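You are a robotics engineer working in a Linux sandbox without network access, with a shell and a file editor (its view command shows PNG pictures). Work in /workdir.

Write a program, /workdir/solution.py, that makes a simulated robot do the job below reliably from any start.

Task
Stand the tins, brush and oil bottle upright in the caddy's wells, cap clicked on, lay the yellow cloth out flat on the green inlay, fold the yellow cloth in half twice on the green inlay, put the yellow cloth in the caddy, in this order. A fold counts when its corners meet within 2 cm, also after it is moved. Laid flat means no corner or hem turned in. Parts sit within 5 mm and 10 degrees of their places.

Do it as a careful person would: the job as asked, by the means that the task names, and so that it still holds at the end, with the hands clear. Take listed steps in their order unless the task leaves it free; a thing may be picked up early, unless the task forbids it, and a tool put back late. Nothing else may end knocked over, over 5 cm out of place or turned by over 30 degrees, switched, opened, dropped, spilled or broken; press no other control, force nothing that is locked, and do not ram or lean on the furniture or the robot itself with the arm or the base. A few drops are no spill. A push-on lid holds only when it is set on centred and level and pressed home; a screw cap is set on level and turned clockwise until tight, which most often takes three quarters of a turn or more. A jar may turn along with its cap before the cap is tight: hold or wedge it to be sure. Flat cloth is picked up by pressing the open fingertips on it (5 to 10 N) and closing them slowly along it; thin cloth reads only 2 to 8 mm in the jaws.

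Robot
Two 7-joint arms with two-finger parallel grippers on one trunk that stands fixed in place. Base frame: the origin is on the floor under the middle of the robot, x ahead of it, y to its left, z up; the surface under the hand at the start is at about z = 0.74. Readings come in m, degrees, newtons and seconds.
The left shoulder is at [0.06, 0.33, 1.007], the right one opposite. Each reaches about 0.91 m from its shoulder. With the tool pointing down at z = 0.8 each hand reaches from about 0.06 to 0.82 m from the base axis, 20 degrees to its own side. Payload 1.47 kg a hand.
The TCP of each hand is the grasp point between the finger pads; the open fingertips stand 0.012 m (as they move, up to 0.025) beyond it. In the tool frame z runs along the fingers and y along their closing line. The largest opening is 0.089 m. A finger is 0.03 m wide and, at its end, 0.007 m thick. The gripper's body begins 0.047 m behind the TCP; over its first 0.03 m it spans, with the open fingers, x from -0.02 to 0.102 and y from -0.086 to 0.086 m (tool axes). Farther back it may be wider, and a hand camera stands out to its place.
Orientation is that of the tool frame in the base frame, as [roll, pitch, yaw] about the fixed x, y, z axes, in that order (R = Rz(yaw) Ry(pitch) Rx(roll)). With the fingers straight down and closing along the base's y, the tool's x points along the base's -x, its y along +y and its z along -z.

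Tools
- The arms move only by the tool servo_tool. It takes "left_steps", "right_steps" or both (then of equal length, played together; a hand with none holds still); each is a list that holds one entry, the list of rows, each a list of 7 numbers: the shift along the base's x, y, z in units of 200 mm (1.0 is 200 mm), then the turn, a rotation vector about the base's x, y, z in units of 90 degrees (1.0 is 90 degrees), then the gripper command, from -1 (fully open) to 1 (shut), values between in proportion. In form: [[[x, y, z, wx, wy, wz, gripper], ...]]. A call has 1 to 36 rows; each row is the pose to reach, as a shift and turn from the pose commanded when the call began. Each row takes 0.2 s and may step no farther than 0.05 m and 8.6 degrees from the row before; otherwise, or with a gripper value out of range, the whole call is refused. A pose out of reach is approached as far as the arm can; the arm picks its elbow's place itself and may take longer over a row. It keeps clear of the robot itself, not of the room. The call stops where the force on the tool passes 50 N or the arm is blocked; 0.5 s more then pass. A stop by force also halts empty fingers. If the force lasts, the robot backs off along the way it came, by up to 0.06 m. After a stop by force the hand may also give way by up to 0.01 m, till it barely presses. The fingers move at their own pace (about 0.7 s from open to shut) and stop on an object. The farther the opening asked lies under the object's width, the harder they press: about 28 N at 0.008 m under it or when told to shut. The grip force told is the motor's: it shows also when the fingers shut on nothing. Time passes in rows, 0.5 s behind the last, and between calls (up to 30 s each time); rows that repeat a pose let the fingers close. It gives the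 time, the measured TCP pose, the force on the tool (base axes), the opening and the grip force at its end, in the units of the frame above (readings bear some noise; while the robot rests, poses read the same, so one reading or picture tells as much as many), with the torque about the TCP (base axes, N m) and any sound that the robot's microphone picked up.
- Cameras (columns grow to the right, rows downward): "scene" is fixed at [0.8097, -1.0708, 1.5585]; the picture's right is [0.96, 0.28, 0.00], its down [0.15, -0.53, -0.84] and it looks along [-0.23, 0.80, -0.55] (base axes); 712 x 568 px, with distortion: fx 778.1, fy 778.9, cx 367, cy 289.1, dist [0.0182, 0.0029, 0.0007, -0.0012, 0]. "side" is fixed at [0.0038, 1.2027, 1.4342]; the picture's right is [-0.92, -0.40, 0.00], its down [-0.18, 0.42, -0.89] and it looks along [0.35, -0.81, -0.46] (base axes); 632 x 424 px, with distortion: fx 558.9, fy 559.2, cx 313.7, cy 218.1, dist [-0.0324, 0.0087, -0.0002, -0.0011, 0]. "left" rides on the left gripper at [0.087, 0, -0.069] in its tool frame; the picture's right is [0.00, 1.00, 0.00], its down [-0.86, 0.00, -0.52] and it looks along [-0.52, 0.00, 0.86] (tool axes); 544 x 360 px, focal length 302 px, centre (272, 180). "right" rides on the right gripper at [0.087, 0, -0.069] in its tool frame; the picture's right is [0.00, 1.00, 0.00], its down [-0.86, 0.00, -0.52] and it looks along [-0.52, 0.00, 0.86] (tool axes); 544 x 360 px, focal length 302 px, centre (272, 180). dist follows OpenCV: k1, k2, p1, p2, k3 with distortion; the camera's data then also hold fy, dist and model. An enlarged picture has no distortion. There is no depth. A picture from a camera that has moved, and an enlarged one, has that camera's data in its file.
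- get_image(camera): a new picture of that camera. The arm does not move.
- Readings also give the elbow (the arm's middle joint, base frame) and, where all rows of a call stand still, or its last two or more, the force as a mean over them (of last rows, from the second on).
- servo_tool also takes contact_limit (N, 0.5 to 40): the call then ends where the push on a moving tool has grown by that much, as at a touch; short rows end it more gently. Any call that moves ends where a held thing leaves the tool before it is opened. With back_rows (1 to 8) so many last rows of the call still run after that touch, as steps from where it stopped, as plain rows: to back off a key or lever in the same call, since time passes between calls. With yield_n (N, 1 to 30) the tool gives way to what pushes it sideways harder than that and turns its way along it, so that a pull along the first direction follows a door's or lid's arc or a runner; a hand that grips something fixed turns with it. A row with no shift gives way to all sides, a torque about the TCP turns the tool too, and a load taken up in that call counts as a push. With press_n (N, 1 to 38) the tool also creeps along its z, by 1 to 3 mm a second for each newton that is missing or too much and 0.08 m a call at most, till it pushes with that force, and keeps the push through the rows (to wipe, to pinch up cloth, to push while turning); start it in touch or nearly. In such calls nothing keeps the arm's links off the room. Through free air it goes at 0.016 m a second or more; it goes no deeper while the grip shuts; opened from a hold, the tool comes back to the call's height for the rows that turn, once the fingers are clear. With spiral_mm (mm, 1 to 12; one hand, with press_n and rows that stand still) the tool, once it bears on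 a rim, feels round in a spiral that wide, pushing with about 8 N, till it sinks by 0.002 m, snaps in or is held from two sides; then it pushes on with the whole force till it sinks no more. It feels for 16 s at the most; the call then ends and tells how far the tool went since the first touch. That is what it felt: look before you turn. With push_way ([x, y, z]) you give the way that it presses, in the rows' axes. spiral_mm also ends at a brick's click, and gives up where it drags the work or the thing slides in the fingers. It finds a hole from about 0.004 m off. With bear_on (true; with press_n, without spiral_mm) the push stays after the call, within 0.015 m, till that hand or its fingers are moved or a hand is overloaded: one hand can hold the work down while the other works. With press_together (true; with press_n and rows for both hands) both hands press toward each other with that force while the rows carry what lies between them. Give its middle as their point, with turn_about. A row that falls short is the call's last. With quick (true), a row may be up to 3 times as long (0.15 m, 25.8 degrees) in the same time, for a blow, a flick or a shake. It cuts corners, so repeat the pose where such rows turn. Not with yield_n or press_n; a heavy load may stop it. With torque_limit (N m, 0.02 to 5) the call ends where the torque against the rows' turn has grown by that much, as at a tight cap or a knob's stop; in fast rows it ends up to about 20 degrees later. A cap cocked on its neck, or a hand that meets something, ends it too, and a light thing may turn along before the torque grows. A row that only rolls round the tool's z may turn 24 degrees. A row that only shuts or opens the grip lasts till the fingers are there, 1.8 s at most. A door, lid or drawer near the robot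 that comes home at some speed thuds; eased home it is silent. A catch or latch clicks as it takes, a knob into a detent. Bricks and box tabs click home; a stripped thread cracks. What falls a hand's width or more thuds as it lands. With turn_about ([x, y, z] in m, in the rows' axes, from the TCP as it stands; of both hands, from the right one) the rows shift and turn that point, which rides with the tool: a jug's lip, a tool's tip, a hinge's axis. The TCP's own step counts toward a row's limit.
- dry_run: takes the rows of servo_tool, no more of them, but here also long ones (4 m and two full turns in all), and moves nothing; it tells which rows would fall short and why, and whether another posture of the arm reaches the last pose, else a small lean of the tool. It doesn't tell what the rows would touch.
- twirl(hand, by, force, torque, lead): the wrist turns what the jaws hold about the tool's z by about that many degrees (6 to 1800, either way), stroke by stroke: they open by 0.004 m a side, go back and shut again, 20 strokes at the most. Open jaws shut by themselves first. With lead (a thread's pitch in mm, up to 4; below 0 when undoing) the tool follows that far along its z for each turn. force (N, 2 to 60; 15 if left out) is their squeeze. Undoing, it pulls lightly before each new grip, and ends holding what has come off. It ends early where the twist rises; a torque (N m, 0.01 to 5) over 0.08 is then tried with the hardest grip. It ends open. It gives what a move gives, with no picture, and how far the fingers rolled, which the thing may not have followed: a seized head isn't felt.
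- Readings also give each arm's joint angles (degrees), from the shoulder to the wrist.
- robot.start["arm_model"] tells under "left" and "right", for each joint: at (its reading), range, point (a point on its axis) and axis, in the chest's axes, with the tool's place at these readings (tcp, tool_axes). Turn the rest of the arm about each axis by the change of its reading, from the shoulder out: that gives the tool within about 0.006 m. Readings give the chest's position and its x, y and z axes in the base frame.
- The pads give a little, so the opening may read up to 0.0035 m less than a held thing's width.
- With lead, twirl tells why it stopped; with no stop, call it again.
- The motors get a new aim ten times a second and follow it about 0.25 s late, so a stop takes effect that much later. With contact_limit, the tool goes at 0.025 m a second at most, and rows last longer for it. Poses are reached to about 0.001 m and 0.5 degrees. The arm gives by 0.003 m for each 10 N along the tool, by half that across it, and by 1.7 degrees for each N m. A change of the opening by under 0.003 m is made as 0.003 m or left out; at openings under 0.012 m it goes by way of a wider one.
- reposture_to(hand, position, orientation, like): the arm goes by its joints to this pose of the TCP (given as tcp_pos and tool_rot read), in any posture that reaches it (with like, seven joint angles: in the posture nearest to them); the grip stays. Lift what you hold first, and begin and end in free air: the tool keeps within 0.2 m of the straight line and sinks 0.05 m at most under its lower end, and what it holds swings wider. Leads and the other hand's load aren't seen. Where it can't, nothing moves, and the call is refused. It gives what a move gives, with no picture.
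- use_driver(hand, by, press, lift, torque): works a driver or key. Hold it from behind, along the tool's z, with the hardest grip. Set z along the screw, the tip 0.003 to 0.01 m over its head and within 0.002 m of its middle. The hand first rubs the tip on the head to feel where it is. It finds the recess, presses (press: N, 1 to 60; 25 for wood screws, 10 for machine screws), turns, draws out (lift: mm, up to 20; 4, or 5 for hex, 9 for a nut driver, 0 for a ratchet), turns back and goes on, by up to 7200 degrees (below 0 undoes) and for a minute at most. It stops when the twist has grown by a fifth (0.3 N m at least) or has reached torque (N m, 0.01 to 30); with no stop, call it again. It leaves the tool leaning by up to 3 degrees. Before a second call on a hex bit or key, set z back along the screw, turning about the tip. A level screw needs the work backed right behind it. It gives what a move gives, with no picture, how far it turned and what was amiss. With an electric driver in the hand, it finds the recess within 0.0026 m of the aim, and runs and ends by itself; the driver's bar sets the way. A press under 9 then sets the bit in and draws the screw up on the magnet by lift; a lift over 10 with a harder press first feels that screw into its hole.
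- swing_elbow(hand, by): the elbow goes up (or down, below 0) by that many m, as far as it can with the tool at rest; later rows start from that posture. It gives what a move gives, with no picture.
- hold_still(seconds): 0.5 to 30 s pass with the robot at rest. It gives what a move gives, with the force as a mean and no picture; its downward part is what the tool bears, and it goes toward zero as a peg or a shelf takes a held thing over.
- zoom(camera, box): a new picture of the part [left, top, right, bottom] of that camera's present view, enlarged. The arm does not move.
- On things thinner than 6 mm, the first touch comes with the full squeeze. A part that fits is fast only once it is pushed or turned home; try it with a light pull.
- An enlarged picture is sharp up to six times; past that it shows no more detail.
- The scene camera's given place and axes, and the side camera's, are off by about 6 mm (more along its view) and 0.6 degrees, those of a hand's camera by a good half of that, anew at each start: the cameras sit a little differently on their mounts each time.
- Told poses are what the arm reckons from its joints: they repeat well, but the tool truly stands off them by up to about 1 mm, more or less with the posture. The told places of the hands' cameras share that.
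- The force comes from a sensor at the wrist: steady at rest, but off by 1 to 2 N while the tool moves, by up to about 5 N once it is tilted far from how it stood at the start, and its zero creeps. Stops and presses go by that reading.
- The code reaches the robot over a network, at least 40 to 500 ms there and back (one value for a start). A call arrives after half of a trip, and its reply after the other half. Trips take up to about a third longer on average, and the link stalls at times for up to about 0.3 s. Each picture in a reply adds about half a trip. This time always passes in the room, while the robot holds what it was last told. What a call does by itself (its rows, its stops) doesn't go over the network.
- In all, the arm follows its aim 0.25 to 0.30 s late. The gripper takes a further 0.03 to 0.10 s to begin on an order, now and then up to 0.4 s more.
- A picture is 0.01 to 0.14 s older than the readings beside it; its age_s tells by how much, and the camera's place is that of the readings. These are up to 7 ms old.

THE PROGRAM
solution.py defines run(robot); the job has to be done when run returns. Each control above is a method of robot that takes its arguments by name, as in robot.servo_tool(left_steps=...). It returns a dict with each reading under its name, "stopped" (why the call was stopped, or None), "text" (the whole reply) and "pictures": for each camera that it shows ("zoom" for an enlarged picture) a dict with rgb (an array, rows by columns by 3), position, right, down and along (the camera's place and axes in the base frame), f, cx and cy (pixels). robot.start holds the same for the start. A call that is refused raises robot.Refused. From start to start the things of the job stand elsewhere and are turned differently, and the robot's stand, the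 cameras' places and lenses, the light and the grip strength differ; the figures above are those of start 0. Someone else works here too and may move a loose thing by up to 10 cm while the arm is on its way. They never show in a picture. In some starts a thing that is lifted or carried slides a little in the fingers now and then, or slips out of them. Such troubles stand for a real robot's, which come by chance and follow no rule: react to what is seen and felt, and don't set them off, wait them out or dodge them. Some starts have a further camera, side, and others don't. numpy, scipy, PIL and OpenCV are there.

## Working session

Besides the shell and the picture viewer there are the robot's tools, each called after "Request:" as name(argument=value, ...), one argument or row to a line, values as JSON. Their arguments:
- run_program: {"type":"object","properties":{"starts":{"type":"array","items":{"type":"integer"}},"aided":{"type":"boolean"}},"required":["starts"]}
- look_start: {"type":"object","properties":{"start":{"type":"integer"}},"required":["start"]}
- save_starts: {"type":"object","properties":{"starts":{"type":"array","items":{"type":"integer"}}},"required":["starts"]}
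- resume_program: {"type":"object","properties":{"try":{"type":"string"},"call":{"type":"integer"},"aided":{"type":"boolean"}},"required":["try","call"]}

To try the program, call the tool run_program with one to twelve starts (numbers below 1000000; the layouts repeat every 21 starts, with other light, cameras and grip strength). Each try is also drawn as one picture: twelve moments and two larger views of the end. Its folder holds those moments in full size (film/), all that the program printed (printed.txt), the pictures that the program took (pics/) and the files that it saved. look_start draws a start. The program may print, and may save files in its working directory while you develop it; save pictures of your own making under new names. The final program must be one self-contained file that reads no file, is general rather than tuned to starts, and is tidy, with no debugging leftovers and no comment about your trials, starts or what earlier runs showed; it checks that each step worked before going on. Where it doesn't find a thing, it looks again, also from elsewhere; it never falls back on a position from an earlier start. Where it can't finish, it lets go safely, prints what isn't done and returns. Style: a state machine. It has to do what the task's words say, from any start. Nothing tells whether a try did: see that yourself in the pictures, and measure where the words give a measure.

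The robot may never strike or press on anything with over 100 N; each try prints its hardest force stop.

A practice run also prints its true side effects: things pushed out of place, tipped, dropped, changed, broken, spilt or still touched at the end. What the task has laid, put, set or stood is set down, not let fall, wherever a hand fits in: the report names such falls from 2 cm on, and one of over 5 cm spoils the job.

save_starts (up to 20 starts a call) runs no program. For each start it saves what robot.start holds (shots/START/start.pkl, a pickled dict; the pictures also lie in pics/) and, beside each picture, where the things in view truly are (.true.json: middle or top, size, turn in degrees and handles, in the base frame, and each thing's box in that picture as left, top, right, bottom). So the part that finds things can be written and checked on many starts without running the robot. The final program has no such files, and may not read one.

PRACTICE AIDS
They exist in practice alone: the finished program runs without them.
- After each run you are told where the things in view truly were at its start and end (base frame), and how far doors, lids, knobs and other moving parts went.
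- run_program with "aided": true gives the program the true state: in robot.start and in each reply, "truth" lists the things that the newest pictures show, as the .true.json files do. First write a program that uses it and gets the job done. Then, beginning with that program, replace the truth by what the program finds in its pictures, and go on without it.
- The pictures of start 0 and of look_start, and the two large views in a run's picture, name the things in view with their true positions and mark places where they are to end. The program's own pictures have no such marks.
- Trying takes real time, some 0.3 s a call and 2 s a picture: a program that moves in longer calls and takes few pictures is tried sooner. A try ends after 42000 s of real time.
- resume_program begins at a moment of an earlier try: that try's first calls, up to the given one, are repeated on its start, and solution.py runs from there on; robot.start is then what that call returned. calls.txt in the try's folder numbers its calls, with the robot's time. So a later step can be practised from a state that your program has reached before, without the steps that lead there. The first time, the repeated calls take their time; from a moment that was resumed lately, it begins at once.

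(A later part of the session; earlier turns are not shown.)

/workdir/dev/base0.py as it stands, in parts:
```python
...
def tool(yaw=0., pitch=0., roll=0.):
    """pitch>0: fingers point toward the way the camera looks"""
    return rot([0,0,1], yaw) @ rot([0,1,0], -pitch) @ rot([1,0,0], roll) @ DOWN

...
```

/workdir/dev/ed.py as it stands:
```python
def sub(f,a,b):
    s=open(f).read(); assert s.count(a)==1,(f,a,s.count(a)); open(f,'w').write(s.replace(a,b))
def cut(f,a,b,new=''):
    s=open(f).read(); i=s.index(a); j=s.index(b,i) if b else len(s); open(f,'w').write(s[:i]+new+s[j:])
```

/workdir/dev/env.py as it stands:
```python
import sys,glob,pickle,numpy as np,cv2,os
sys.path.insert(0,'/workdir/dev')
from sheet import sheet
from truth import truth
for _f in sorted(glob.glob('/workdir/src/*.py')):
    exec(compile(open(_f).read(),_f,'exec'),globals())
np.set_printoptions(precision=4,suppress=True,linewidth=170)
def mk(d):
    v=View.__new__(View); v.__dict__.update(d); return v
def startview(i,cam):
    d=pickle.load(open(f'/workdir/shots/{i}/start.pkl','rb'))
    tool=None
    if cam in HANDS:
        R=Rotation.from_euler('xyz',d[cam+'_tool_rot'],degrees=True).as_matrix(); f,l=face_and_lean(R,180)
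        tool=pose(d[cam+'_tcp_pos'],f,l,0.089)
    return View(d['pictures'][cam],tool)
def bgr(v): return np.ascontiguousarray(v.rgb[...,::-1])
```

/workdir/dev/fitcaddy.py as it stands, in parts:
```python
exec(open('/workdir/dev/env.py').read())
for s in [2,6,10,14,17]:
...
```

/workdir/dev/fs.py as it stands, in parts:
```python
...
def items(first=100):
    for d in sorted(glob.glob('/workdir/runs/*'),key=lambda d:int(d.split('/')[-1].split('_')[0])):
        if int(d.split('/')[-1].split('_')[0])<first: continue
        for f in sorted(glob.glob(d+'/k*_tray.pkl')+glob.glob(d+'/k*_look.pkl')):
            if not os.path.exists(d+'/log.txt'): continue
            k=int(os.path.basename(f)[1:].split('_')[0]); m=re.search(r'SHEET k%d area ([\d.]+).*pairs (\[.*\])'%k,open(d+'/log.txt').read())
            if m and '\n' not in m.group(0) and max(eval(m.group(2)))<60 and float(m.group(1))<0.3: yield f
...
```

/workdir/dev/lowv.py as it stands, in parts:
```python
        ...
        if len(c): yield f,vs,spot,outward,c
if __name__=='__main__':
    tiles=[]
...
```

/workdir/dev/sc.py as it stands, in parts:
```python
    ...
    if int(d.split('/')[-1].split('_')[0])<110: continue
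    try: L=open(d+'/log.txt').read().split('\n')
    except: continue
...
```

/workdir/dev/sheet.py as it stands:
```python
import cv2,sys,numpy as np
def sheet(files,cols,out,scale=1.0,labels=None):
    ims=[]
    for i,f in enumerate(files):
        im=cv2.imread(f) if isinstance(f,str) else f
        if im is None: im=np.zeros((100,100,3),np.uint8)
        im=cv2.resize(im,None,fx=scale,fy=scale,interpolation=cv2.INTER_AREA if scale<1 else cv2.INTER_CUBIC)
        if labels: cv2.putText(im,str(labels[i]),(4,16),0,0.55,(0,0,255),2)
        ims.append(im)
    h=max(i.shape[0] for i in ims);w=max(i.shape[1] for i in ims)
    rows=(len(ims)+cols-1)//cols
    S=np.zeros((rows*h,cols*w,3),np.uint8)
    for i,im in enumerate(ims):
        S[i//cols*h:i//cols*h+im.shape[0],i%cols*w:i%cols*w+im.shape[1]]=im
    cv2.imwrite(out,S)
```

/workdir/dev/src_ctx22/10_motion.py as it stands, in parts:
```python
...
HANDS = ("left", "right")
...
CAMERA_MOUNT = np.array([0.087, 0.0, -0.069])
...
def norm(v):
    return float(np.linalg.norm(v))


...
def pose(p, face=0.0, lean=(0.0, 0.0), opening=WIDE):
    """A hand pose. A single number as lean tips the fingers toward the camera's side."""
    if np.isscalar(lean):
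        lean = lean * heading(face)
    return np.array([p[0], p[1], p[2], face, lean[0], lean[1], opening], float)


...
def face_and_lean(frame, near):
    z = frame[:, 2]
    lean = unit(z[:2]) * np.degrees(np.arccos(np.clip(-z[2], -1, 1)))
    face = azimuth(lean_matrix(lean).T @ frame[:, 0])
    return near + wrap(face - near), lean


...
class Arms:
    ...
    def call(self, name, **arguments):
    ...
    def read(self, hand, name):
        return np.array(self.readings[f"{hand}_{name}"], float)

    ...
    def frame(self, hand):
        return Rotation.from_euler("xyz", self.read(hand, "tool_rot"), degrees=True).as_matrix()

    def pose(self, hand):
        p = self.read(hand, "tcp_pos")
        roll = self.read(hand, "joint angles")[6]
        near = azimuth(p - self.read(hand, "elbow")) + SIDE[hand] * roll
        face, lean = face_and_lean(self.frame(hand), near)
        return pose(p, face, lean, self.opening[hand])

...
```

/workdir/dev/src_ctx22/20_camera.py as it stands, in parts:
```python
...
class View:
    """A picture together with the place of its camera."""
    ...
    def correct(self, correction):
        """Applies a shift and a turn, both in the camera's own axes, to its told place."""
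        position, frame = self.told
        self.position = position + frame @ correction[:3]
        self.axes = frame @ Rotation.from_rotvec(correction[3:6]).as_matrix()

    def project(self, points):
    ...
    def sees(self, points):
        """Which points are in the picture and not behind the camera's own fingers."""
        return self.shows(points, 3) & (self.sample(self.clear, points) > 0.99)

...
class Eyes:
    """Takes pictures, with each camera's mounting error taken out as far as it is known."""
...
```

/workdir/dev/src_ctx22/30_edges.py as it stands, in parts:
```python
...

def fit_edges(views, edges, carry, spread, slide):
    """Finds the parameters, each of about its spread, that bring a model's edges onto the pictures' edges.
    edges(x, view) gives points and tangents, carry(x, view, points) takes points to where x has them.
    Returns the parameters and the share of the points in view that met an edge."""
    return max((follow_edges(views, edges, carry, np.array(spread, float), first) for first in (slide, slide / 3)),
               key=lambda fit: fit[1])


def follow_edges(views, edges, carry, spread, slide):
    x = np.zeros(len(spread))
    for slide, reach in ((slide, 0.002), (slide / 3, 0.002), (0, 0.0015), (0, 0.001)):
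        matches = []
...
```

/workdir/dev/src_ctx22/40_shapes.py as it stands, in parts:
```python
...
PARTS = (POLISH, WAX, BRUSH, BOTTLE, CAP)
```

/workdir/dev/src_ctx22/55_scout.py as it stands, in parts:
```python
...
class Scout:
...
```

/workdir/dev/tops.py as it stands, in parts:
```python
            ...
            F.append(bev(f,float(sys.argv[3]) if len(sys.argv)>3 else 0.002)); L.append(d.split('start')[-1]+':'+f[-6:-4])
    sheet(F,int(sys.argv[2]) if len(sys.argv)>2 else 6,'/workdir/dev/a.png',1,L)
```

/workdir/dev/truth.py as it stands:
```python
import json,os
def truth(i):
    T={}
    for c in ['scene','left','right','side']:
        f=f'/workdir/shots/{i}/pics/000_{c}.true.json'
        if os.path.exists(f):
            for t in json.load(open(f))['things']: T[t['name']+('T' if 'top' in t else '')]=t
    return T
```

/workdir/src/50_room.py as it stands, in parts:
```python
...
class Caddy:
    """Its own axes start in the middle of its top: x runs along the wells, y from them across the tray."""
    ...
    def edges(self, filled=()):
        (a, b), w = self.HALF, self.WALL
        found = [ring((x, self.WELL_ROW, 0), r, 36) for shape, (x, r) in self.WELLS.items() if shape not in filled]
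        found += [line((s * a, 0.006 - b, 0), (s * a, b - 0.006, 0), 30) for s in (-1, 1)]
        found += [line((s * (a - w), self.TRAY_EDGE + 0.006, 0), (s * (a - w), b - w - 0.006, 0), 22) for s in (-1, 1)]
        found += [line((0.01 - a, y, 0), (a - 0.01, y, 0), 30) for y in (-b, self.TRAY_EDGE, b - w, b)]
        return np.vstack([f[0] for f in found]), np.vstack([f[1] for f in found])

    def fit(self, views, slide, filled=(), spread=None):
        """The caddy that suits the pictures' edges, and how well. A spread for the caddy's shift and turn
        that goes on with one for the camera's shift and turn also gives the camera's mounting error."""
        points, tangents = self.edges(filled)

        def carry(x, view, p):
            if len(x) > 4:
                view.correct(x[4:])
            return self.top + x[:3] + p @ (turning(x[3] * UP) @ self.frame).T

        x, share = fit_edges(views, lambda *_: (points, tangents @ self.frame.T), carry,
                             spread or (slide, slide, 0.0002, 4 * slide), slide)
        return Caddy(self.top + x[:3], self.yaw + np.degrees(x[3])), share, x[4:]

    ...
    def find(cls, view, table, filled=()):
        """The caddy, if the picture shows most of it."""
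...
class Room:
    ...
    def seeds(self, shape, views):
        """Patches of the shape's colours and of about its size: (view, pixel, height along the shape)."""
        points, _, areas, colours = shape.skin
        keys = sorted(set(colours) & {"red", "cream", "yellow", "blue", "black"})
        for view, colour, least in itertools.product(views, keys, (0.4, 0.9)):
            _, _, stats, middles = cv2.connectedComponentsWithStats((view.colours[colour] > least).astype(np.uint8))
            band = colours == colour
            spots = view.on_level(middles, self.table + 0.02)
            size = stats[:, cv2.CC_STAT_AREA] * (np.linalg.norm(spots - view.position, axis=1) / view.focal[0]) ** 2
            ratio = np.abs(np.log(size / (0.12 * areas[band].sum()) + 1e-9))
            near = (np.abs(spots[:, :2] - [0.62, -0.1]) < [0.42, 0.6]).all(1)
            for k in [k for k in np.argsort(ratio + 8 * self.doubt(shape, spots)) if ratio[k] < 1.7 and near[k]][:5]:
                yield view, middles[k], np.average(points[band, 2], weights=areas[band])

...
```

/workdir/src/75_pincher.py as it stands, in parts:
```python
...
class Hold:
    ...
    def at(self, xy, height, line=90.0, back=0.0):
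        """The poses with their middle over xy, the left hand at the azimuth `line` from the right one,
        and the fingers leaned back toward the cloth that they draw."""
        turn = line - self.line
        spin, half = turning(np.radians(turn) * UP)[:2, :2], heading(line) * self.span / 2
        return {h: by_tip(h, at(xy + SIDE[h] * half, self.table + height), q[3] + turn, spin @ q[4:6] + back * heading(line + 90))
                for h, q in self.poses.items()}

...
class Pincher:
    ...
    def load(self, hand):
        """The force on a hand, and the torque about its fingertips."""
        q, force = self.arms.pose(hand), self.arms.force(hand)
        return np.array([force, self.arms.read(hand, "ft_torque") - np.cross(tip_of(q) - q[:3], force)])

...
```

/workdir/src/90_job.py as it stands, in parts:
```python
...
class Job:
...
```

```bash
cd /workdir && cat > dev/cb.py <<'E'
exec(open('/workdir/dev/env.py').read())
import re,json,time
log=lambda *a:None
def pic(f):
    j=json.load(open(f[:-4]+'.json')); j['rgb']=cv2.imread(f)[...,::-1]
    A=np.array([j['right'],j['down'],j['along']]).T; M=np.array([[0,1,0],[-.857,0,-.515],[-.515,0,.857]]).T
    R=A@M.T; fa,l=face_and_lean(R,0)
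    return View(j,pose(np.array(j['position'])-R@CAMERA_MOUNT,fa,l,0.089))
def sets():
    out={}
    for d in sorted(glob.glob('/workdir/runs/1[012]?_start*')):
        try: L=open(d+'/log.txt').read().split('\n')
        except: continue
        s=int(d.split('start')[1]); ims={'left':[],'right':[]}; n=0; cad=None
        for l in L:
            m=re.match(r"#(\d+) get_image .*'(left|right)'",l)
            if m: ims[m.group(2)].append(f'{d}/pics/{int(m.group(1)):03d}_{m.group(2)}.png')
            m=re.match(r'   caddy \[(.*?)\] (\S+) (\S+) \[(.*)\]',l)
            if m:
                cad=([float(x) for x in m.group(1).split()],float(m.group(2)))
                if m.group(4) and all(map(os.path.exists,ims['right'][-4:])): out[('R',s,n)]=(ims['right'][-4:],None,float(m.group(3))); n+=1
            m=re.match(r'   left (\d) (\S+)',l)
            if m and cad and all(map(os.path.exists,ims['left'][-2:])): out[('L',s,d.split('/')[-1][:3])]=(ims['left'][-2:],cad,float(m.group(2))); break
    return out
if __name__=='__main__':
    S=sets(); print(len(S))
    for k,(fs,cad,sh) in sorted(S.items()):
        if sh>0.8: continue
        vs=[pic(f) for f in fs]
        if k[0]=='R':
            c=Caddy.find(vs[0],0.74); r=c.fit(vs,0.014,[],(0.014,0.014,0.008,0.05)+Scout.MOUNTING)
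        else: c=Caddy(*cad); r=c.fit(vs,0.014,PARTS,(0.0002,)*4+Scout.MOUNTING)
        print(k,round(sh,2),c.top,round(c.yaw,1),'->',round(r[1],2),r[0].top,round(r[0].yaw,2),r[2]*1000)
E
python3 dev/cb.py
```

```text
Traceback (most recent call last):
  File "/workdir/dev/cb.py", line 26, in <module>
    S=sets(); print(len(S))
  File "/workdir/dev/cb.py", line 20, in sets
    cad=([float(x) for x in m.group(1).split()],float(m.group(2)))
          ~~~~~^^^
ValueError: could not convert string to float: '0.54868176,'
```

```bash
cd /workdir && sed -i "s/for x in m.group(1).split()\]/for x in m.group(1).replace(',',' ').split()]/" dev/cb.py && python3 dev/cb.py
```

```text
2
```

```bash
cd /workdir && grep get_image runs/126_start116/log.txt | head -5; sed -n 1,8p runs/126_start116/calls.txt; ls runs/124_start113/pics | wc -l; ls runs/120_start83/pics | wc -l;  ls runs/107_start61/pics | wc -l
```

```text
#5 get_image t=None real1 {'camera': 'right'}
#8 get_image t=None real0 {'camera': 'right'}
#11 get_image t=None real0 {'camera': 'right'}
#14 get_image t=None real1 {'camera': 'right'}
#17 get_image t=None real0 {'camera': 'right'}
1 4.8 s servo_tool
2 9.4 s servo_tool
3 11.8 s servo_tool
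4 14.4 s servo_tool
5 14.5 s get_image
6 17.3 s servo_tool
7 18.7 s reposture_to
8 18.7 s get_image
290
0
0ls: cannot access 'runs/120_start83/pics': No such file or directory
ls: cannot access 'runs/107_start61/pics': No such file or directory
```

```bash
cd /workdir && python3 - <<'E'
exec(open('dev/ed.py').read())
sub('dev/cb.py',"ims={'left':[],'right':[]};","ims={'left':[],'right':[]}; P={h:sorted(glob.glob(f'{d}/pics/*_{h}.png'),key=lambda f:int(os.path.basename(f).split('_')[0]))[1:]+['none']*999 for h in HANDS};")
sub('dev/cb.py',"f'{d}/pics/{int(m.group(1)):03d}_{m.group(2)}.png'","P[m.group(2)][len(ims[m.group(2)])]")
E
python3 dev/cb.py
```

```text
54
('L', 23, '123') 0.64 [ 0.6996 -0.2703  0.7656] -0.1 -> 0.64 [ 0.6996 -0.2703  0.7656] -0.1 [ 1.1138 -3.3124  1.3902  7.2636 -3.1952  0.9989]
('L', 60, '123') 0.59 [ 0.6485 -0.3195  0.7654] -0.2 -> 0.6 [ 0.6485 -0.3195  0.7654] -0.21 [ 2.1421  0.5486 -0.6262  2.4509  2.1959  1.1477]
('L', 83, '123') 0.59 [ 0.5485 -0.2694  0.7657] 0.1 -> 0.59 [ 0.5485 -0.2694  0.7657] 0.13 [ 2.3315  0.0134 -0.1608  0.2962 -0.1957  0.822 ]
('L', 87, '123') 0.51 [ 0.6479 -0.3219  0.7666] -0.4 -> 0.51 [ 0.648  -0.3219  0.7666] -0.41 [ 1.3188  0.9935  1.9766 -4.5069  5.4342  4.2813]
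('L', 113, '124') 0.57 [ 0.5983 -0.2208  0.7664] 0.1 -> 0.59 [ 0.5983 -0.2208  0.7664] 0.1 [ 2.0281 -0.0395 -0.3222 -2.7282  0.3435 -3.4588]
('R', 116, 0) 0.48 [ 0.6968 -0.3167  0.766 ] -0.4 -> 0.49 [ 0.6983 -0.3189  0.7629] -0.55 [-0.7281 -1.3966 -1.4042 -1.3485  4.123   2.7959]
('R', 116, 1) 0.66 [ 0.6966 -0.317   0.766 ] -0.3 -> 0.66 [ 0.6985 -0.3194  0.7642] -0.63 [-0.3027  0.4114 -1.1685  3.1049  2.2872  3.2865]
```

```bash
cd /workdir && cat > dev/cb2.py <<'E'
exec(open('/workdir/dev/cb.py').read().split("if __name__")[0])
S=sets(); F=[];N=[]
for k in [('R',116,0),('L',87,'123'),('L',113,'124')]:
    fs,cad,sh=S[k]; vs=[pic(f) for f in fs]; fl=[] if k[0]=='R' else PARTS
    if k[0]=='R': c=Caddy.find(vs[0],0.74); r=c.fit(vs,0.014,[],(0.014,0.014,0.008,0.05)+Scout.MOUNTING)
    else: c=Caddy(*cad); r=c.fit(vs,0.014,PARTS,(0.0002,)*4+Scout.MOUNTING)
    for v in vs:
        v.correct(r[2]); p=r[0].top+r[0].edges(fl)[0]@r[0].frame.T; u=v.project(p[v.sees(p)])
        a=np.maximum(u.min(0).astype(int)-12,0); b=u.max(0).astype(int)+12; im=bgr(v)[a[1]:b[1],a[0]:b[0]]; s=480/max(im.shape[:2])
        im=cv2.resize(im,None,fx=s,fy=s,interpolation=cv2.INTER_CUBIC)
        for q in (u-a+0.5)*s: cv2.circle(im,tuple(q.astype(int)),1,(0,0,255),-1)
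        F.append(im);N.append(str(k))
sheet(F,4,'/workdir/dev/a.png',1,N)
E
python3 dev/cb2.py
```

```text
(no output)
```

View /workdir/dev/a.png

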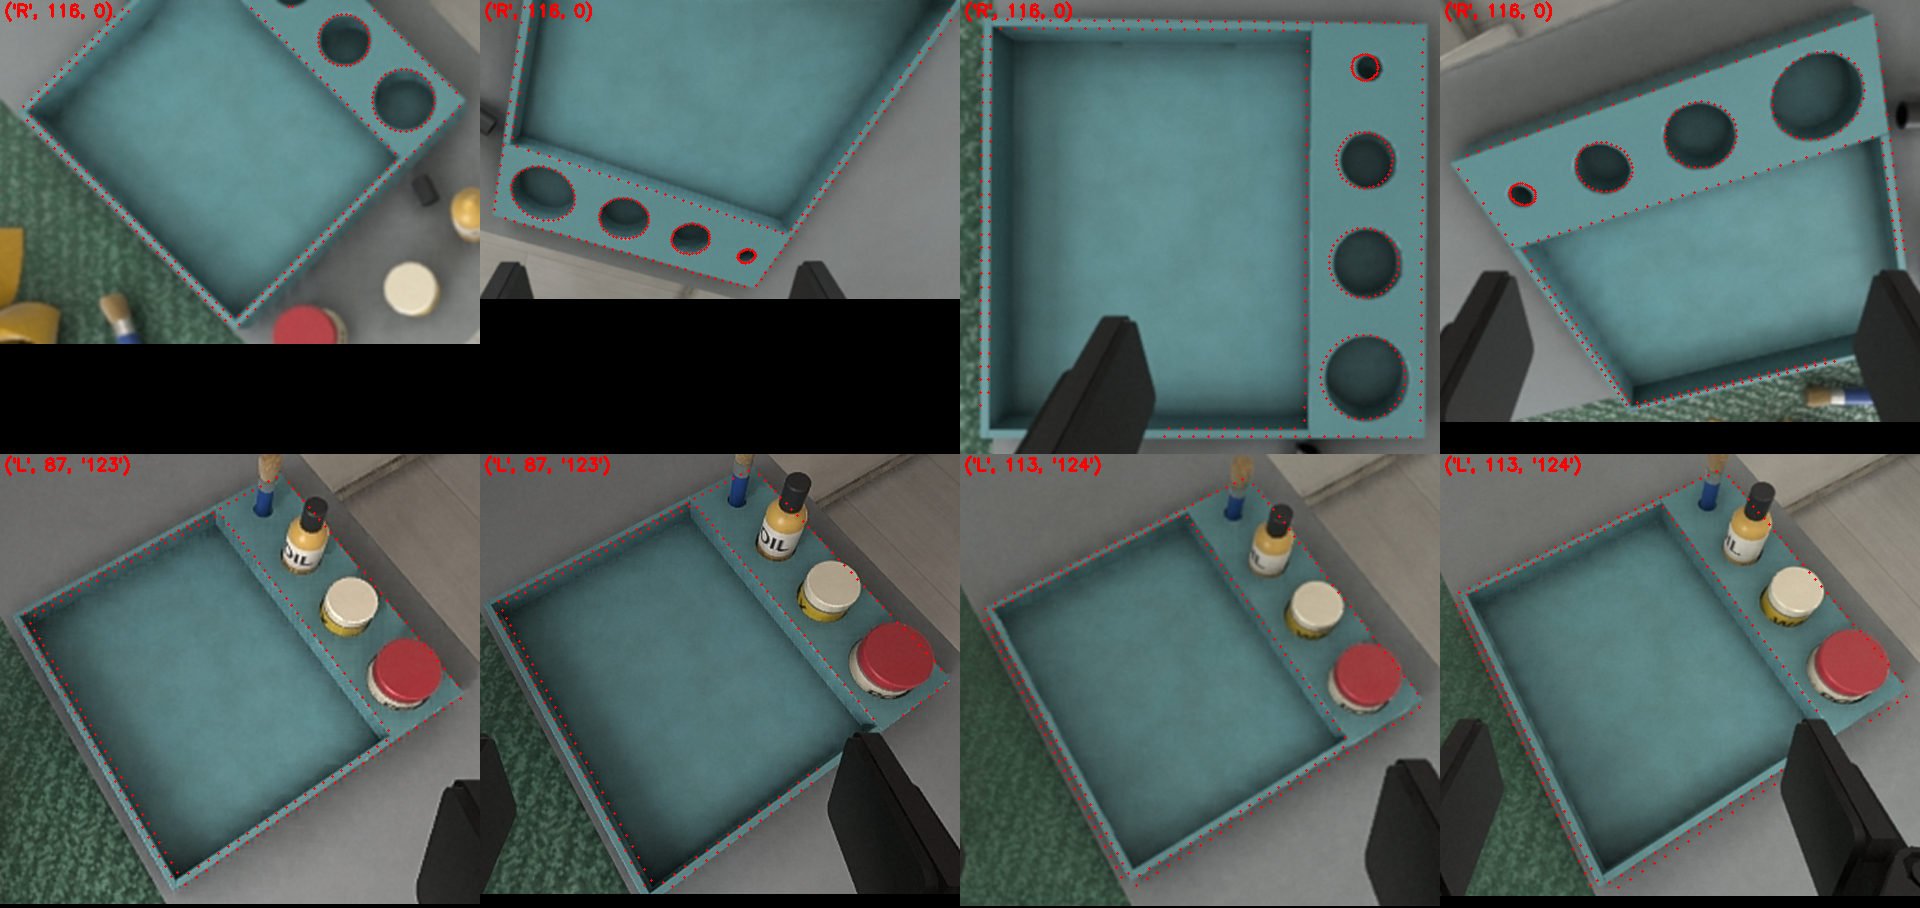

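```bash
cd /workdir && python3 - <<'E'
exec(open('dev/ed.py').read())
f='src/30_edges.py'
sub(f,'def fit_edges(views, edges, carry, spread, slide):','def fit_edges(views, edges, carry, spread, slide, retries=0):')
sub(f,'''    Returns the parameters and the share of the points in view that met an edge."""
    return max((follow_edges(views, edges, carry, np.array(spread, float), first) for first in (slide, slide / 3)),
               key=lambda fit: fit[1])


def follow_edges(views, edges, carry, spread, slide):
    x = np.zeros(len(spread))
''','''    Each retry sets out from beside the best fit, which may have caught on neighbouring edges.
    Returns the parameters and the share of the points in view that met an edge."""
    spread = np.array(spread, float)
    follow = functools.partial(follow_edges, views, edges, carry, spread)
    best = max((follow(0 * spread, first) for first in (slide, slide / 3)), key=lambda fit: fit[1])
    for k, step in enumerate(np.random.default_rng(0).normal(size=(retries, len(spread)))):
        best = max(best, follow(best[0] + step * np.minimum(spread, 0.003), k % 2 * slide / 3), key=lambda fit: fit[1])
    return best


def follow_edges(views, edges, carry, spread, x, slide):
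''')
sub('src/50_room.py','spread or (slide, slide, 0.0002, 4 * slide), slide)','spread or (slide, slide, 0.0002, 4 * slide), slide, retries)')
sub('src/50_room.py','def fit(self, views, slide, filled=(), spread=None):','def fit(self, views, slide, filled=(), spread=None, retries=0):')
E
cat > dev/cb3.py <<'E'
exec(open('/workdir/dev/cb.py').read().split("if __name__")[0])
S=sets()
for k,(fs,cad,sh) in sorted(S.items()):
    vs=[pic(f) for f in fs]; out=[]
    for n in (0,10,30):
        for v in vs: v.correct(np.zeros(6))
        t=time.time()
        if k[0]=='R': c=Caddy.find(vs[0],0.74); r=c.fit(vs,0.014,[],(0.014,0.014,0.008,0.05)+Scout.MOUNTING,n)
        else: c=Caddy(*cad); r=c.fit(vs,0.014,PARTS,(0.0002,)*4+Scout.MOUNTING,n)
        x=r[2]; out.append((round(float(r[1]),2),np.round(1000*np.array([x[0]+0.48*x[4],x[1]-0.48*x[3],x[2]]),1).tolist())+((round(r[0].top[2]*1000-766,1),) if k[0]=='R' else ()))
    if k[0]=='L' or out[2][0]-out[0][0]>0.01: print(k,*[' '.join(map(str,o))+' |' for o in out],round(time.time()-t,1))
E
python3 dev/cb3.py
```

```text
('L', 23, '123') 0.64 [-0.4, -6.8, 1.4] | 0.83 [-3.0, -7.9, 8.0] | 0.83 [-3.0, -7.9, 8.1] | 0.6
('L', 37, '123') 0.81 [-3.1, 0.2, -1.3] | 0.81 [-3.1, 0.2, -1.3] | 0.81 [-3.1, 0.2, -1.3] | 0.6
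('L', 41, '123') 0.82 [3.7, -3.9, -2.0] | 0.82 [3.7, -3.9, -2.0] | 0.83 [3.7, -4.0, -2.1] | 0.7
('L', 46, '123') 0.89 [0.8, 1.5, 2.2] | 0.89 [0.8, 1.5, 2.2] | 0.89 [0.8, 1.5, 2.2] | 0.7
('L', 60, '123') 0.6 [3.2, -0.6, -0.6] | 0.86 [-0.3, -1.4, -7.1] | 0.86 [-0.3, -1.4, -7.1] | 0.6
('L', 62, '123') 0.89 [2.7, 2.4, -4.8] | 0.89 [2.7, 2.4, -4.8] | 0.9 [2.7, 2.4, -4.8] | 0.6
('L', 66, '123') 0.89 [-4.1, -0.4, -3.9] | 0.9 [-4.0, -0.5, -3.8] | 0.9 [-4.0, -0.5, -3.8] | 0.6
('L', 83, '123') 0.59 [2.2, -0.1, -0.2] | 0.84 [-1.2, -0.1, -6.7] | 0.84 [-1.2, -0.1, -6.7] | 0.6
('L', 87, '123') 0.51 [3.9, 3.2, 2.0] | 0.81 [7.8, 3.9, 7.9] | 0.81 [7.8, 3.9, 7.9] | 0.6
('L', 100, '123') 0.84 [-1.8, -5.8, -0.5] | 0.85 [-1.8, -5.8, -0.5] | 0.85 [-1.8, -5.8, -0.5] | 0.6
('L', 103, '124') 0.87 [-0.6, -0.3, 0.3] | 0.87 [-0.6, -0.3, 0.3] | 0.87 [-0.6, -0.3, 0.3] | 0.6
('L', 104, '124') 0.87 [-3.5, 0.8, 6.4] | 0.87 [-3.5, 0.8, 6.4] | 0.87 [-3.5, 0.8, 6.4] | 0.6
('L', 105, '124') 0.9 [-1.6, -0.2, 5.1] | 0.91 [-1.8, -0.2, 5.2] | 0.91 [-1.8, -0.2, 5.2] | 0.6
('L', 107, '124') 0.84 [2.3, -2.1, -0.4] | 0.84 [2.3, -2.1, -0.5] | 0.84 [2.3, -2.1, -0.5] | 0.6
('L', 108, '124') 0.84 [1.9, 1.1, -6.2] | 0.85 [1.7, 1.2, -6.1] | 0.85 [1.7, 1.2, -6.1] | 0.6
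('L', 109, '124') 0.91 [-3.2, -0.7, -0.4] | 0.92 [-3.1, -0.7, -0.4] | 0.92 [-3.1, -0.7, -0.4] | 0.6
('L', 110, '124') 0.91 [-1.5, -1.7, 1.3] | 0.91 [-1.5, -1.6, 1.4] | 0.92 [-1.5, -1.6, 1.4] | 0.6
('L', 111, '124') 0.85 [-0.7, -0.1, 0.3] | 0.85 [-0.7, -0.1, 0.3] | 0.87 [-0.6, -0.2, 0.1] | 0.6
('L', 112, '124') 0.81 [1.0, -3.4, -0.8] | 0.83 [0.8, -3.3, -0.7] | 0.83 [0.8, -3.3, -0.7] | 0.6
('L', 113, '124') 0.59 [2.2, 1.3, -0.3] | 0.88 [0.8, 4.7, -8.6] | 0.88 [0.8, 4.7, -8.6] | 0.6Traceback (most recent call last):
  File "/workdir/dev/cb3.py", line 8, in <module>
    if k[0]=='R': c=Caddy.find(vs[0],0.74); r=c.fit(vs,0.014,[],(0.014,0.014,0.008,0.05)+Scout.MOUNTING,n)
                               ~~^^^
IndexError: list index out of range
```

```bash
cd /workdir && cat > dev/cb3.py <<'E'
exec(open('/workdir/dev/cb.py').read().split("if __name__")[0])
S=sets(); rng=np.random.default_rng(1)
src=open('/workdir/src/30_edges.py').read()
cases=[]
for k,(fs,cad,sh) in sorted(S.items()):
    if len(fs)<(4 if k[0]=='R' else 2): continue
    vs=[pic(f) for f in fs]
    def fit(vs,cad,n):
        for v in vs: v.correct(np.zeros(6))
        if cad is None:
            c=Caddy.find(vs[0],0.74)
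            return c.fit(vs,0.014,[],(0.014,0.014,0.008,0.05)+Scout.MOUNTING,n) if c else (None,-1,None)
        return Caddy(*cad).fit(vs,0.014,PARTS,(0.0002,)*4+Scout.MOUNTING,n)
    r0=fit(vs,cad,0); r=fit(vs,cad,40)
    if k[0]=='R' and r[1]-r0[1]>0.02: print(k,r0[1],r[1],r[0].top,r[0].yaw,r[2]*1000)
    for v in vs: v.correct(r[2]); v.true=(v.position,v.axes)
    cases.append((k,vs,cad,r))
X=np.array([c[3][2] for c in cases]); print(X.std(0)*1000, np.abs(X).max(0)*1000)
E_=rng.normal(size=(len(cases),3,6))*np.array([0.0025,0.0025,0.008,0.006,0.006,0.006])
for cap,n in ((0.003,0),(0.003,40),(0.005,40)):
    exec(src.replace('np.minimum(spread, 0.003)',f'np.minimum(spread, {cap})'),globals()); bad=[]
    for (k,vs,cad,r),es in zip(cases,E_):
        for e in es[:3 if cad else 1]:
            for v in vs: v.told=v.true; v.correct(e); v.told=(v.position,v.axes)
            q=fit(vs,cad,n)
            if q[1]<r[1]-0.05: bad.append((k[0],k[1],round(float(q[1]),2),round(e[2]*1000)))
    print(cap,n,len(bad),bad[:8])
E
time python3 dev/cb3.py
```

```text
Traceback (most recent call last):
  File "/workdir/dev/cb3.py", line 16, in <module>
    for v in vs: v.correct(r[2]); v.true=(v.position,v.axes)
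                 ~~~~~~~~~^^^^^^
  File "/workdir/src/20_camera.py", line 26, in correct
    self.position = position + frame @ correction[:3]
                                       ~~~~~~~~~~^^^^
TypeError: 'NoneType' object is not subscriptable

real	0m38.352s
user	0m38.684s
sys	0m0.460s
```

```bash
cd /workdir && sed -i "s/^    if k\[0\]=='R' and r\[1\]-r0/    if r[0] is None: print('none',k); continue\n&/" dev/cb3.py && time python3 dev/cb3.py
```

```text
none ('R', 83, 0)
('R', 100, 0) 0.8339651250947687 0.8613636363636363 [ 0.6503 -0.2716  0.7684] -0.6596708989372454 [ 3.1226  0.5789 -3.7795  3.9797  4.7765 -1.7468]
('R', 116, 0) 0.4908637873754153 0.7065669160432253 [ 0.7007 -0.319   0.7583] -0.36749198743437 [-2.8809 -3.2507  4.5183  1.4386  5.7307 -0.6618]
('R', 116, 1) 0.6602671118530885 0.7271966527196653 [ 0.6996 -0.3195  0.7621] -0.6082848619057168 [-1.3934 -0.368   1.1697  3.9788  3.2432  2.0723]
[1.9513 2.2436 4.4529 2.7162 3.4501 3.1847] [4.2907 6.3467 8.5957 6.5898 8.032  7.046 ]
0.003 0 23 [('L', 37, 0.74, -1), ('L', 46, 0.6, -8), ('L', 46, 0.46, -13), ('L', 62, 0.61, -11), ('L', 66, 0.46, -20), ('L', 83, 0.6, -9), ('L', 87, 0.47, -17), ('L', 103, 0.68, -7)]
0.003 40 8 [('L', 104, 0.58, -10), ('L', 109, 0.61, -20), ('R', 62, -1.0, 0), ('R', 100, 0.35, -7), ('R', 103, -1.0, 18), ('R', 110, -1.0, -15), ('R', 117, 0.89, -3), ('R', 118, -1.0, 14)]
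0.005 40 6 [('L', 104, 0.6, -10), ('R', 62, -1.0, 0), ('R', 100, 0.35, -7), ('R', 103, -1.0, 18), ('R', 110, -1.0, -15), ('R', 118, -1.0, 14)]
real	5m36.845s
user	5m40.094s
sys	0m2.775s
```

```bash
cd /workdir && cat > dev/cb4.py <<'E'
exec(open('/workdir/dev/cb.py').read().split("if __name__")[0])
S=sets()
for k,top in ((('R',116,0),(0.698,-0.3205)),(('R',116,1),(0.698,-0.3205)),(('R',100,0),(0.648,-0.2705)),(('R',110,0),(0.698,-0.3205))):
    fs,cad,sh=S[k]; c=Caddy(at(top,0.766),0)
    for f in fs:
        v=pic(f); r=c.fit([v],0.014,[],(0.00001,)*4+(0.01,0.01,0.01,0.03,0.03,0.03),30)
        told=v.told; d=norm(v.position-c.top); x=r[2]
        print(k,os.path.basename(f),round(r[1],2),(x*1000).round(1),'eff',(1000*np.array([x[0]+d*x[4],x[1]-d*x[3]])).round(1),v.tool[:6].round(2),json.load(open(f[:-3]+'json'))['age_s'])
E
python3 dev/cb4.py; sed -n 1,32p runs/126_start116/log.txt | cut -c1-210
```

```text
('R', 116, 0) 014_right.png 0.84 [ 0.  -0.5 -2.2  6.4  6.4 -3.7] eff [ 3.5 -3.9] [  0.39  -0.3    1.12 -45.16  21.93 -22.03] 0.097
('R', 116, 0) 018_right.png 0.94 [-1.7  0.6 -2.9 -7.5  7.9 -3.2] eff [0.2 2.4] [  0.68  -0.34   0.93 110.19  -0.53  -0.97] 0.103
('R', 116, 0) 022_right.png 0.99 [-4.2 -1.8 -3.5 -0.  14.1 -8. ] eff [-0.3 -1.8] [ 0.66 -0.39  0.93 -0.04 31.08 -0.1 ] 0.098
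('R', 116, 0) 026_right.png 0.97 [-2.2 -0.6 -3.8  3.6  9.6 -3.2] eff [ 0.8 -1.8] [   0.68   -0.44    0.93 -109.86   -1.      0.49] 0.116
('R', 116, 1) 039_right.png 0.84 [ 0.1 -0.  -1.7  7.5  5.3 -3.2] eff [ 3. -4.] [  0.39  -0.3    1.12 -45.05  21.61 -21.96] 0.091
('R', 116, 1) 043_right.png 0.91 [-1.6 -0.1 -2.5 -6.8  7.9 -6.2] eff [0.4 1.6] [  0.68  -0.34   0.93 109.97  -0.63   0.44] 0.097
('R', 116, 1) 047_right.png 0.99 [-3.8 -0.7 -3.1 -0.2 13.3 -7. ] eff [-0.  -0.7] [ 0.66 -0.39  0.93  0.06 30.78  0.17] 0.105
('R', 116, 1) 051_right.png 0.98 [-3.1  0.3 -3.2  3.3 11.4 -6.5] eff [ 0.5 -0.8] [   0.68   -0.44    0.93 -109.81    0.46   -0.9 ] 0.099
('R', 100, 0) 005_right.png 0.89 [  0.4   2.1  -1.5   3.2   7.5 -13.4] eff [3.9 0.6] [ 0.52 -0.3   1.12 44.89 21.75 21.93] 0.027
('R', 100, 0) 008_right.png 0.83 [  2.4  -0.7  -2.3   1.9   1.7 -13. ] eff [ 2.9 -1.2] [  0.63  -0.29   0.93 109.89  -0.82   0.13] 0.03
('R', 100, 0) 012_right.png 0.98 [  2.4   0.8  -1.7  -0.8   3.3 -13.4] eff [3.3 1. ] [ 0.61 -0.34  0.93 -0.14 31.25  0.21] 0.018
('R', 100, 0) 016_right.png 0.98 [  3.8   0.5  -2.7   6.7   7.9 -10.4] eff [ 6.3 -1.6] [   0.63   -0.39    0.93 -109.79    0.18   -0.82] 0.027
('R', 110, 0) 005_right.png 1.0 [-0.8  1.   0.5 -2.6  2.7  3.9] eff [0.5 2.3] [ 0.52 -0.3   1.12 45.15 21.78 21.84] 0.041
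('R', 110, 0) 008_right.png 1.0 [-0.1  0.6  0.5 -1.9 -0.   2.7] eff [-0.1  1.1] [  0.68  -0.34   0.93 110.08   0.5    0.66] 0.036
('R', 110, 0) 012_right.png 1.0 [ 0.2  0.8  0.1 -4.   4.1  4. ] eff [1.3 2. ] [ 0.66 -0.39  0.93  0.01 31.29 -0.28] 0.037
('R', 110, 0) 016_right.png 0.99 [-0.3  0.6 -0.4 -0.2  2.8  3.8] eff [0.6 0.7] [   0.67   -0.43    0.93 -129.89    1.11    0.31] 0.034
===== get_ready None 0
#1 servo_tool t=4.8 real4  n20 L[0.373, 0.2073, 1.0821][-106, 0, 0] F[0.1, 0.0, -0.2] w0.0888 g0.1 n20 R[0.4616, -0.3349, 1.0933][-70, 0, 13] F[-0.3, -0.1, -0.5] w0.0888 g0.1
#2 servo_tool t=9.4 real4  n20 L[0.3645, 0.3264, 1.0806][-33, 0, 0] F[0.2, -0.1, -0.3] w0.0888 g0.0 n20 R[0.4876, -0.3172, 1.1085][41, 0, 26] F[0.0, 0.0, -1.1] w0.0888 g0.0
#3 servo_tool t=11.8 real2  n9 L[0.3594, 0.3802, 1.0804][0, 0, 0] F[-0.1, -0.2, 0.1] w0.0888 g0.0 n9 R[0.4998, -0.3084, 1.1162][90, 0, 31] F[0.1, 0.3, -1.4] w0.0888 g0.1
   posture left [ -0.5 -34.4  -6.5 129.   -3.5  85.1  -5.6] [-0.063   0.3349  1.2779] -0.025
   posture right [ -23.2   -4.9    8.9  102.    31.1   91.2 -105.7] [ 0.088  -0.3329  1.303 ] 0.004
#4 servo_tool t=14.4 real2  n10 R[0.523, -0.2971, 1.116][45, 22, 22] F[0.0, 1.4, -2.0] w0.0888 g0.2
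   posture right [-30.  -20.3  19.8 119.7  35.3  64.6 -66.5] [ 0.0209 -0.287   1.2989] 0.038
#5 get_image t=None real1 {'camera': 'right'}
#6 servo_tool t=17.3 real2  n10 R[0.4308, -0.2004, 1.1156][0, 31, 0] F[-0.1, 1.9, -1.4] w0.0888 g0.0
   posture right [-33.8 -55.4  38.6 135.8  36.   61.5  -9.2] [-0.103  -0.1821  1.2072] 0.206
   UNWIND right [-33.8 -55.4  38.6 135.8  36.   61.5  -9.2]
#7 reposture_to t=18.7 real1 {'hand': 'right', 'position': [0.4308, -0.2004, 1.1156], 'orientation': [-179.6, -31.2, -0.1], 'like': [0.0, -15.0, 0.0, 115.0, 0.0, 61.5, -9.2]}
   UNWOUND right [ -2.9 -42.4  20.6 138.    7.3  52.2  13.5]
#8 get_image t=None real0 {'camera': 'right'}
#9 servo_tool t=21.4 real2  n10 R[0.3928, -0.3033, 1.1166][-45, 22, -22] F[0.0, 1.1, 0.5] w0.0888 g0.0
   posture right [-22.7 -50.4  29.2 136.6   0.   67.3  46.3] [-0.112  -0.2311  1.2291] 0.157
   UNWIND right [-22.7 -50.4  29.2 136.6   0.   67.3  46.3]
#10 reposture_to t=23.0 real2 {'hand': 'right', 'position': [0.3928, -0.3033, 1.1166], 'orientation': [179.9, -31.2, -44.9], 'like': [0.0, -15.0, 0.0, 115.0, 0.0, 67.3, 46.3]}
   UNWOUND right [ 16.4 -41.3   4.9 135.4 -26.1  73.6  70.4]
#11 get_image t=None real0 {'camera': 'right'}
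#12 servo_tool t=27.4 real3  n18 R[0.5767, -0.3262, 0.9955][55, 8, -8] F[-0.4, 0.6, -0.3] w0.0888 g0.0
#13 servo_tool t=30.0 real3  n10 R[0.6786, -0.3371, 0.9292][110, 0, 0] F[0.6, 0.5, 0.2] w0.0888 g0.1
#14 get_image t=None real1 {'camera': 'right'}
#15 servo_tool t=34.3 real3  n18 R[0.6603, -0.379, 0.9312][16, 27, 0] F[-0.1, 1.9, -1.2] w0.0888 g0.1
#16 servo_tool t=35.5 real1  n3 R[0.6572, -0.3874, 0.9317][0, 31, 0] F[-0.4, 1.9, -0.6] w0.0888 g0.1
#17 get_image t=None real0 {'camera': 'right'}
#18 servo_tool t=39.9 real3  n18 R[0.6757, -0.429, 0.9284][-94, 5, 0] F[-0.3, 1.0, -0.4] w0.0888 g0.0
#19 servo_tool t=41.0 real1  n3 R[0.6786, -0.4363, 0.9281][-110, -1, 0] F[0.1, 0.6, -0.1] w0.0888 g0.0
#20 get_image t=None real0 {'camera': 'right'}
   caddy [ 0.69821314 -0.31888001  0.76294209] -0.5588190438375309 0.4829592684954281 [-0.00077624 -0.00135627 -0.00139454 -0.00137802  0.004104    0.00303046]
TROUBLE the views of the caddy do not agree
```

```bash
cd /workdir && cat > dev/lab23.py <<'E'
_look0=Eyes.look
def _look(self,cam):
    v=_look0(self,cam); self.arms.call('hold_still',seconds=1.5); w=_look0(self,cam)
    g=[cv2.cvtColor(x.rgb,cv2.COLOR_RGB2GRAY).astype(np.float32)[:230] for x in (v,w)]
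    print('px',np.round(cv2.phaseCorrelate(*g,cv2.createHanningWindow(g[0].shape[::-1],cv2.CV_32F))[0],2),'told',np.round((w.told[0]-v.told[0])*1000,1),np.round(Rotation.from_matrix(v.told[1].T@w.told[1]).as_rotvec()*302,2))
    return w
Eyes.look=_look
Job.next_part=lambda s:None
Job.SETBACKS=Job.CLOTH_SETBACKS=0
E
dev/mk.sh dev/lab23.py; grep -n "def look" -A12 src/20_camera.py; grep -n "    def go" -A32 src/10_motion.py
```

```text
146:    def look(self, camera):
147-        return self.view(camera, self.arms.call("get_image", camera=camera)["pictures"][camera])
148-
149-    def zoom(self, camera, whole, points):
150-        """An enlarged picture of the part of the view `whole` that holds the points."""
151-        height, width = whole.rgb.shape[:2]
152-        u = whole.project(points)
153-        size = np.clip(max(np.ptp(u[:, 0]) / width, np.ptp(u[:, 1]) / height), 1 / 6, 1)
154-        half = size * np.array([width, height]) / 2
155-        middle = np.clip((u.min(0) + u.max(0)) / 2, half, np.array([width, height]) - half)
156-        box = [int(round(v)) for v in (*(middle - half), *(middle + half))]
157-        return self.view(camera, self.arms.call("zoom", camera=camera, box=box)["pictures"]["zoom"])
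158-
303:    def go(self, ways, slack=0.012, **options):
304-        """A move through free air that has to arrive."""
305-        stopped = self.move(ways, **options)
306-        for h, way in ways.items():
307-            q = self.pose(h)
308-            if norm(q[:3] - way[-1][:3]) > slack or norm(q[3:6] - way[-1][3:6]) > 8:
309-                raise Trouble(f"the {h} hand did not arrive ({stopped or 'out of reach'})")
310-
311-    def can_follow(self, ways):
312-        """Whether the robot's own check finds all of the ways in reach."""
313-        for coarse in (1, 1.5, 2, 3):
314-            rows = self.rows(ways, 0.1 * coarse, 25 * coarse)
315-            if all(len(part) <= 36 for part in rows.values()):
316-                break
317-        steps = {h + "_steps": self.steps(h, part[:36]) for h, part in rows.items()}
318-        return "every row is in reach" in self.call("dry_run", **steps)["text"]
319-
320-    def shift(self, hand, by=(0.0, 0.0, 0.0), opening=None, **options):
321-        return self.move({hand: [moved(self.pose(hand), by, opening=opening)]}, **options)
322-
323-    def reposture(self, hand, by=(0.0, 0.0, 0.0)):
324-        """Goes to a plain posture with the elbow up and the wrist the right way round, and shifts the hand on the way."""
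325-        joints = self.read(hand, "joint angles")
326-        bend, roll = (-joints[5], wrap(joints[6] + 180)) if abs(joints[4]) > 100 and joints[5] < 0 else joints[5:]
327-        log('   UNWIND', hand, joints)  #DBG
328-        with contextlib.suppress(Trouble):
329-            self.call("reposture_to", hand=hand, position=(self.read(hand, "tcp_pos") + by).tolist(),
330-                      orientation=self.read(hand, "tool_rot").tolist(), like=[0.0, -15.0, 0.0, 115.0, 0.0, float(bend), float(roll)])
331-        log('   UNWOUND', hand, self.read(hand, "joint angles"))  #DBG
332-
333-    def is_wound_up(self, hand):
334-        """Whether the shoulder is twisted, the wrist is the wrong way round or the elbow has swung toward the other arm."""
335-        joints = self.read(hand, "joint angles")
```

Request:
run_program(
  starts=[116],
  aided=true,
)

```text
start 116: the program ran to its end; ended at 54 s after 32 calls; force stops 0; side effects: none; picture: runs/127_start116/film.png
truly, at the start (base frame, m): polish tin middle [0.525, -0.227, 0.762], turned -102.0 degrees; wax tin middle [0.493, -0.313, 0.762], turned 132.0 degrees; oil bottle middle [0.501, -0.39, 0.782], turned -81.0 degrees; dusting brush middle [0.632, -0.112, 0.748], turned -24.0 degrees; black bottle cap middle [0.548, -0.379, 0.749], turned -19.0 degrees; yellow cloth middle [0.71, 0.009, 0.758], its own corners [[0.659, 0.048, 0.741], [0.607, 0.021, 0.768], [0.769, -0.114, 0.742], [0.78, 0.117, 0.744]], 26% lying open; green inlay top [0.738, 0.177, 0.74], turned -90.0 degrees; caddy top [0.698, -0.288, 0.745], turned -90.0 degrees; caddy middle [0.698, -0.321, 0.753], turned -90.0 degrees
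truly, at the end (base frame, m): polish tin middle [0.525, -0.227, 0.762], turned -102.0 degrees; wax tin middle [0.493, -0.313, 0.762], turned 132.0 degrees; oil bottle middle [0.501, -0.39, 0.782], turned -81.0 degrees; dusting brush middle [0.632, -0.112, 0.748], turned -24.0 degrees; black bottle cap middle [0.548, -0.379, 0.749], turned -19.0 degrees; yellow cloth middle [0.71, 0.009, 0.758], its own corners [[0.659, 0.048, 0.741], [0.607, 0.021, 0.768], [0.769, -0.114, 0.742], [0.78, 0.117, 0.744]], 26% lying open; green inlay top [0.738, 0.177, 0.74], turned -90.0 degrees; caddy top [0.698, -0.288, 0.745], turned -90.0 degrees; caddy middle [0.698, -0.321, 0.753], turned -90.0 degrees; blue t-shirt middle [0.645, 0.332, 0.762], its own corners (two of the hem, then the upper outer ends) [[0.594, 0.309, 0.743], [0.649, 0.338, 0.742], [0.677, 0.27, 0.741], [0.601, 0.447, 0.741]], the middle of its top edge [0.69, 0.367, 0.742], 22% lying open
px [-0.12 -0.24] told [-0.1  0.1  0.1] [ 0.03  0.17 -0.43]
px [ 0.28 -0.06] told [-0.3  0.   0.3] [ 0.21 -0.05  0.  ]
px [-0.1   0.02] told [0.  0.2 0.1] [ 0.1  -0.03  0.04]
px [0.32 0.7 ] told [-0.3  0.1  0.3] [-0.21  0.06  0.55]
px [-1.29 -0.08] told [ 0.3 -0.8  0. ] [-0.12  0.38 -0.39]
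px [-0.1  -0.19] told [-0.1  0.1 -0.1] [-0.15  0.13 -0.34]
```

```bash
cd /workdir && grep "   caddy" runs/127_start116/log.txt; sed -n 12,38p src/55_scout.py; grep -n "    def call" -A22 src/10_motion.py;  sed -n 132,146p src/20_camera.py
```

```text
   caddy [ 0.6985879  -0.31956285  0.76383968] -0.6424319291793266 0.6591289782244556 [-0.00034517  0.00073324 -0.0008793   0.00400455  0.00313559  0.00389083]

    def __init__(self, arms, eyes, room):
        self.arms, self.eyes, self.room = arms, eyes, room

    def way_to(self, goals, height=0.11, via=None):
        """The stations that take one or both hands to poses, over the top of everything on the table."""
        def raised(q):
            return moved(q, UP * max(0, self.room.table + height - lowest(q)))

        starts = {h: self.arms.pose(h) for h in goals}
        stations = [{h: raised(poses[h]) for h in goals} for poses in (starts, via, goals) if poses]
        stations[0] = {h: drawn_in(h, q) for h, q in stations[0].items()}
        way = stations[:1] * 2 if any(stations[0][h][2] > starts[h][2] + 0.005 for h in goals) else []
        for a, b in zip(stations, stations[1:]):
            count = max(int(max(norm(b[h][:3] - a[h][:3]) / 0.13, norm(b[h][3:6] - a[h][3:6]) / 40)) + 1 for h in goals)
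            way += [{h: drawn_in(h, raised(a[h] + (b[h] - a[h]) * k / count)) for h in goals} for k in range(1, count)]
            way += [b]
        if any(stations[-1][h][2] > goals[h][2] for h in goals):
            way += [stations[-1], goals]
        return way

    def travel(self, goals, height=0.11):
        self.arms.go(by_hand(self.way_to(goals, height)))
        for hand, q in goals.items():
            if q[6] == WIDE and lowest(q) > self.room.table + 0.25 and self.arms.is_wound_up(hand):
                self.arms.reposture(hand)

221:    def call(self, name, **arguments):
222-        try:
223-            reply = getattr(self.robot, name)(**arguments)
224-        except self.robot.Refused as refusal:
225-            raise Trouble(f"{name} was refused: {refusal}") from None
226-        if "left_tcp_pos" in reply:
227-            self.readings = reply
228-            self.snaps += any("heard" in line and "snap" in line for line in reply["text"].splitlines())
229-        return reply
230-
231-    def read(self, hand, name):
232-        return np.array(self.readings[f"{hand}_{name}"], float)
233-
234-    def width(self, hand):
235-        return float(self.read(hand, "width"))
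236-
237-    def force(self, hand):
238-        return self.read(hand, "wrist_force")
239-
240-    def frame(self, hand):
241-        return Rotation.from_euler("xyz", self.read(hand, "tool_rot"), degrees=True).as_matrix()
242-
243-    def pose(self, hand):


class Eyes:
    """Takes pictures, with each camera's mounting error taken out as far as it is known."""

    def __init__(self, arms):
        self.arms = arms
        self.correction = {}
        self.grey = {}

    def view(self, camera, picture):
        tool = moved(self.arms.pose(camera), opening=self.arms.width(camera)) if camera in HANDS else None
        return View(picture, tool, self.correction.get(camera), self.grey.get(camera))

    def look(self, camera):
```

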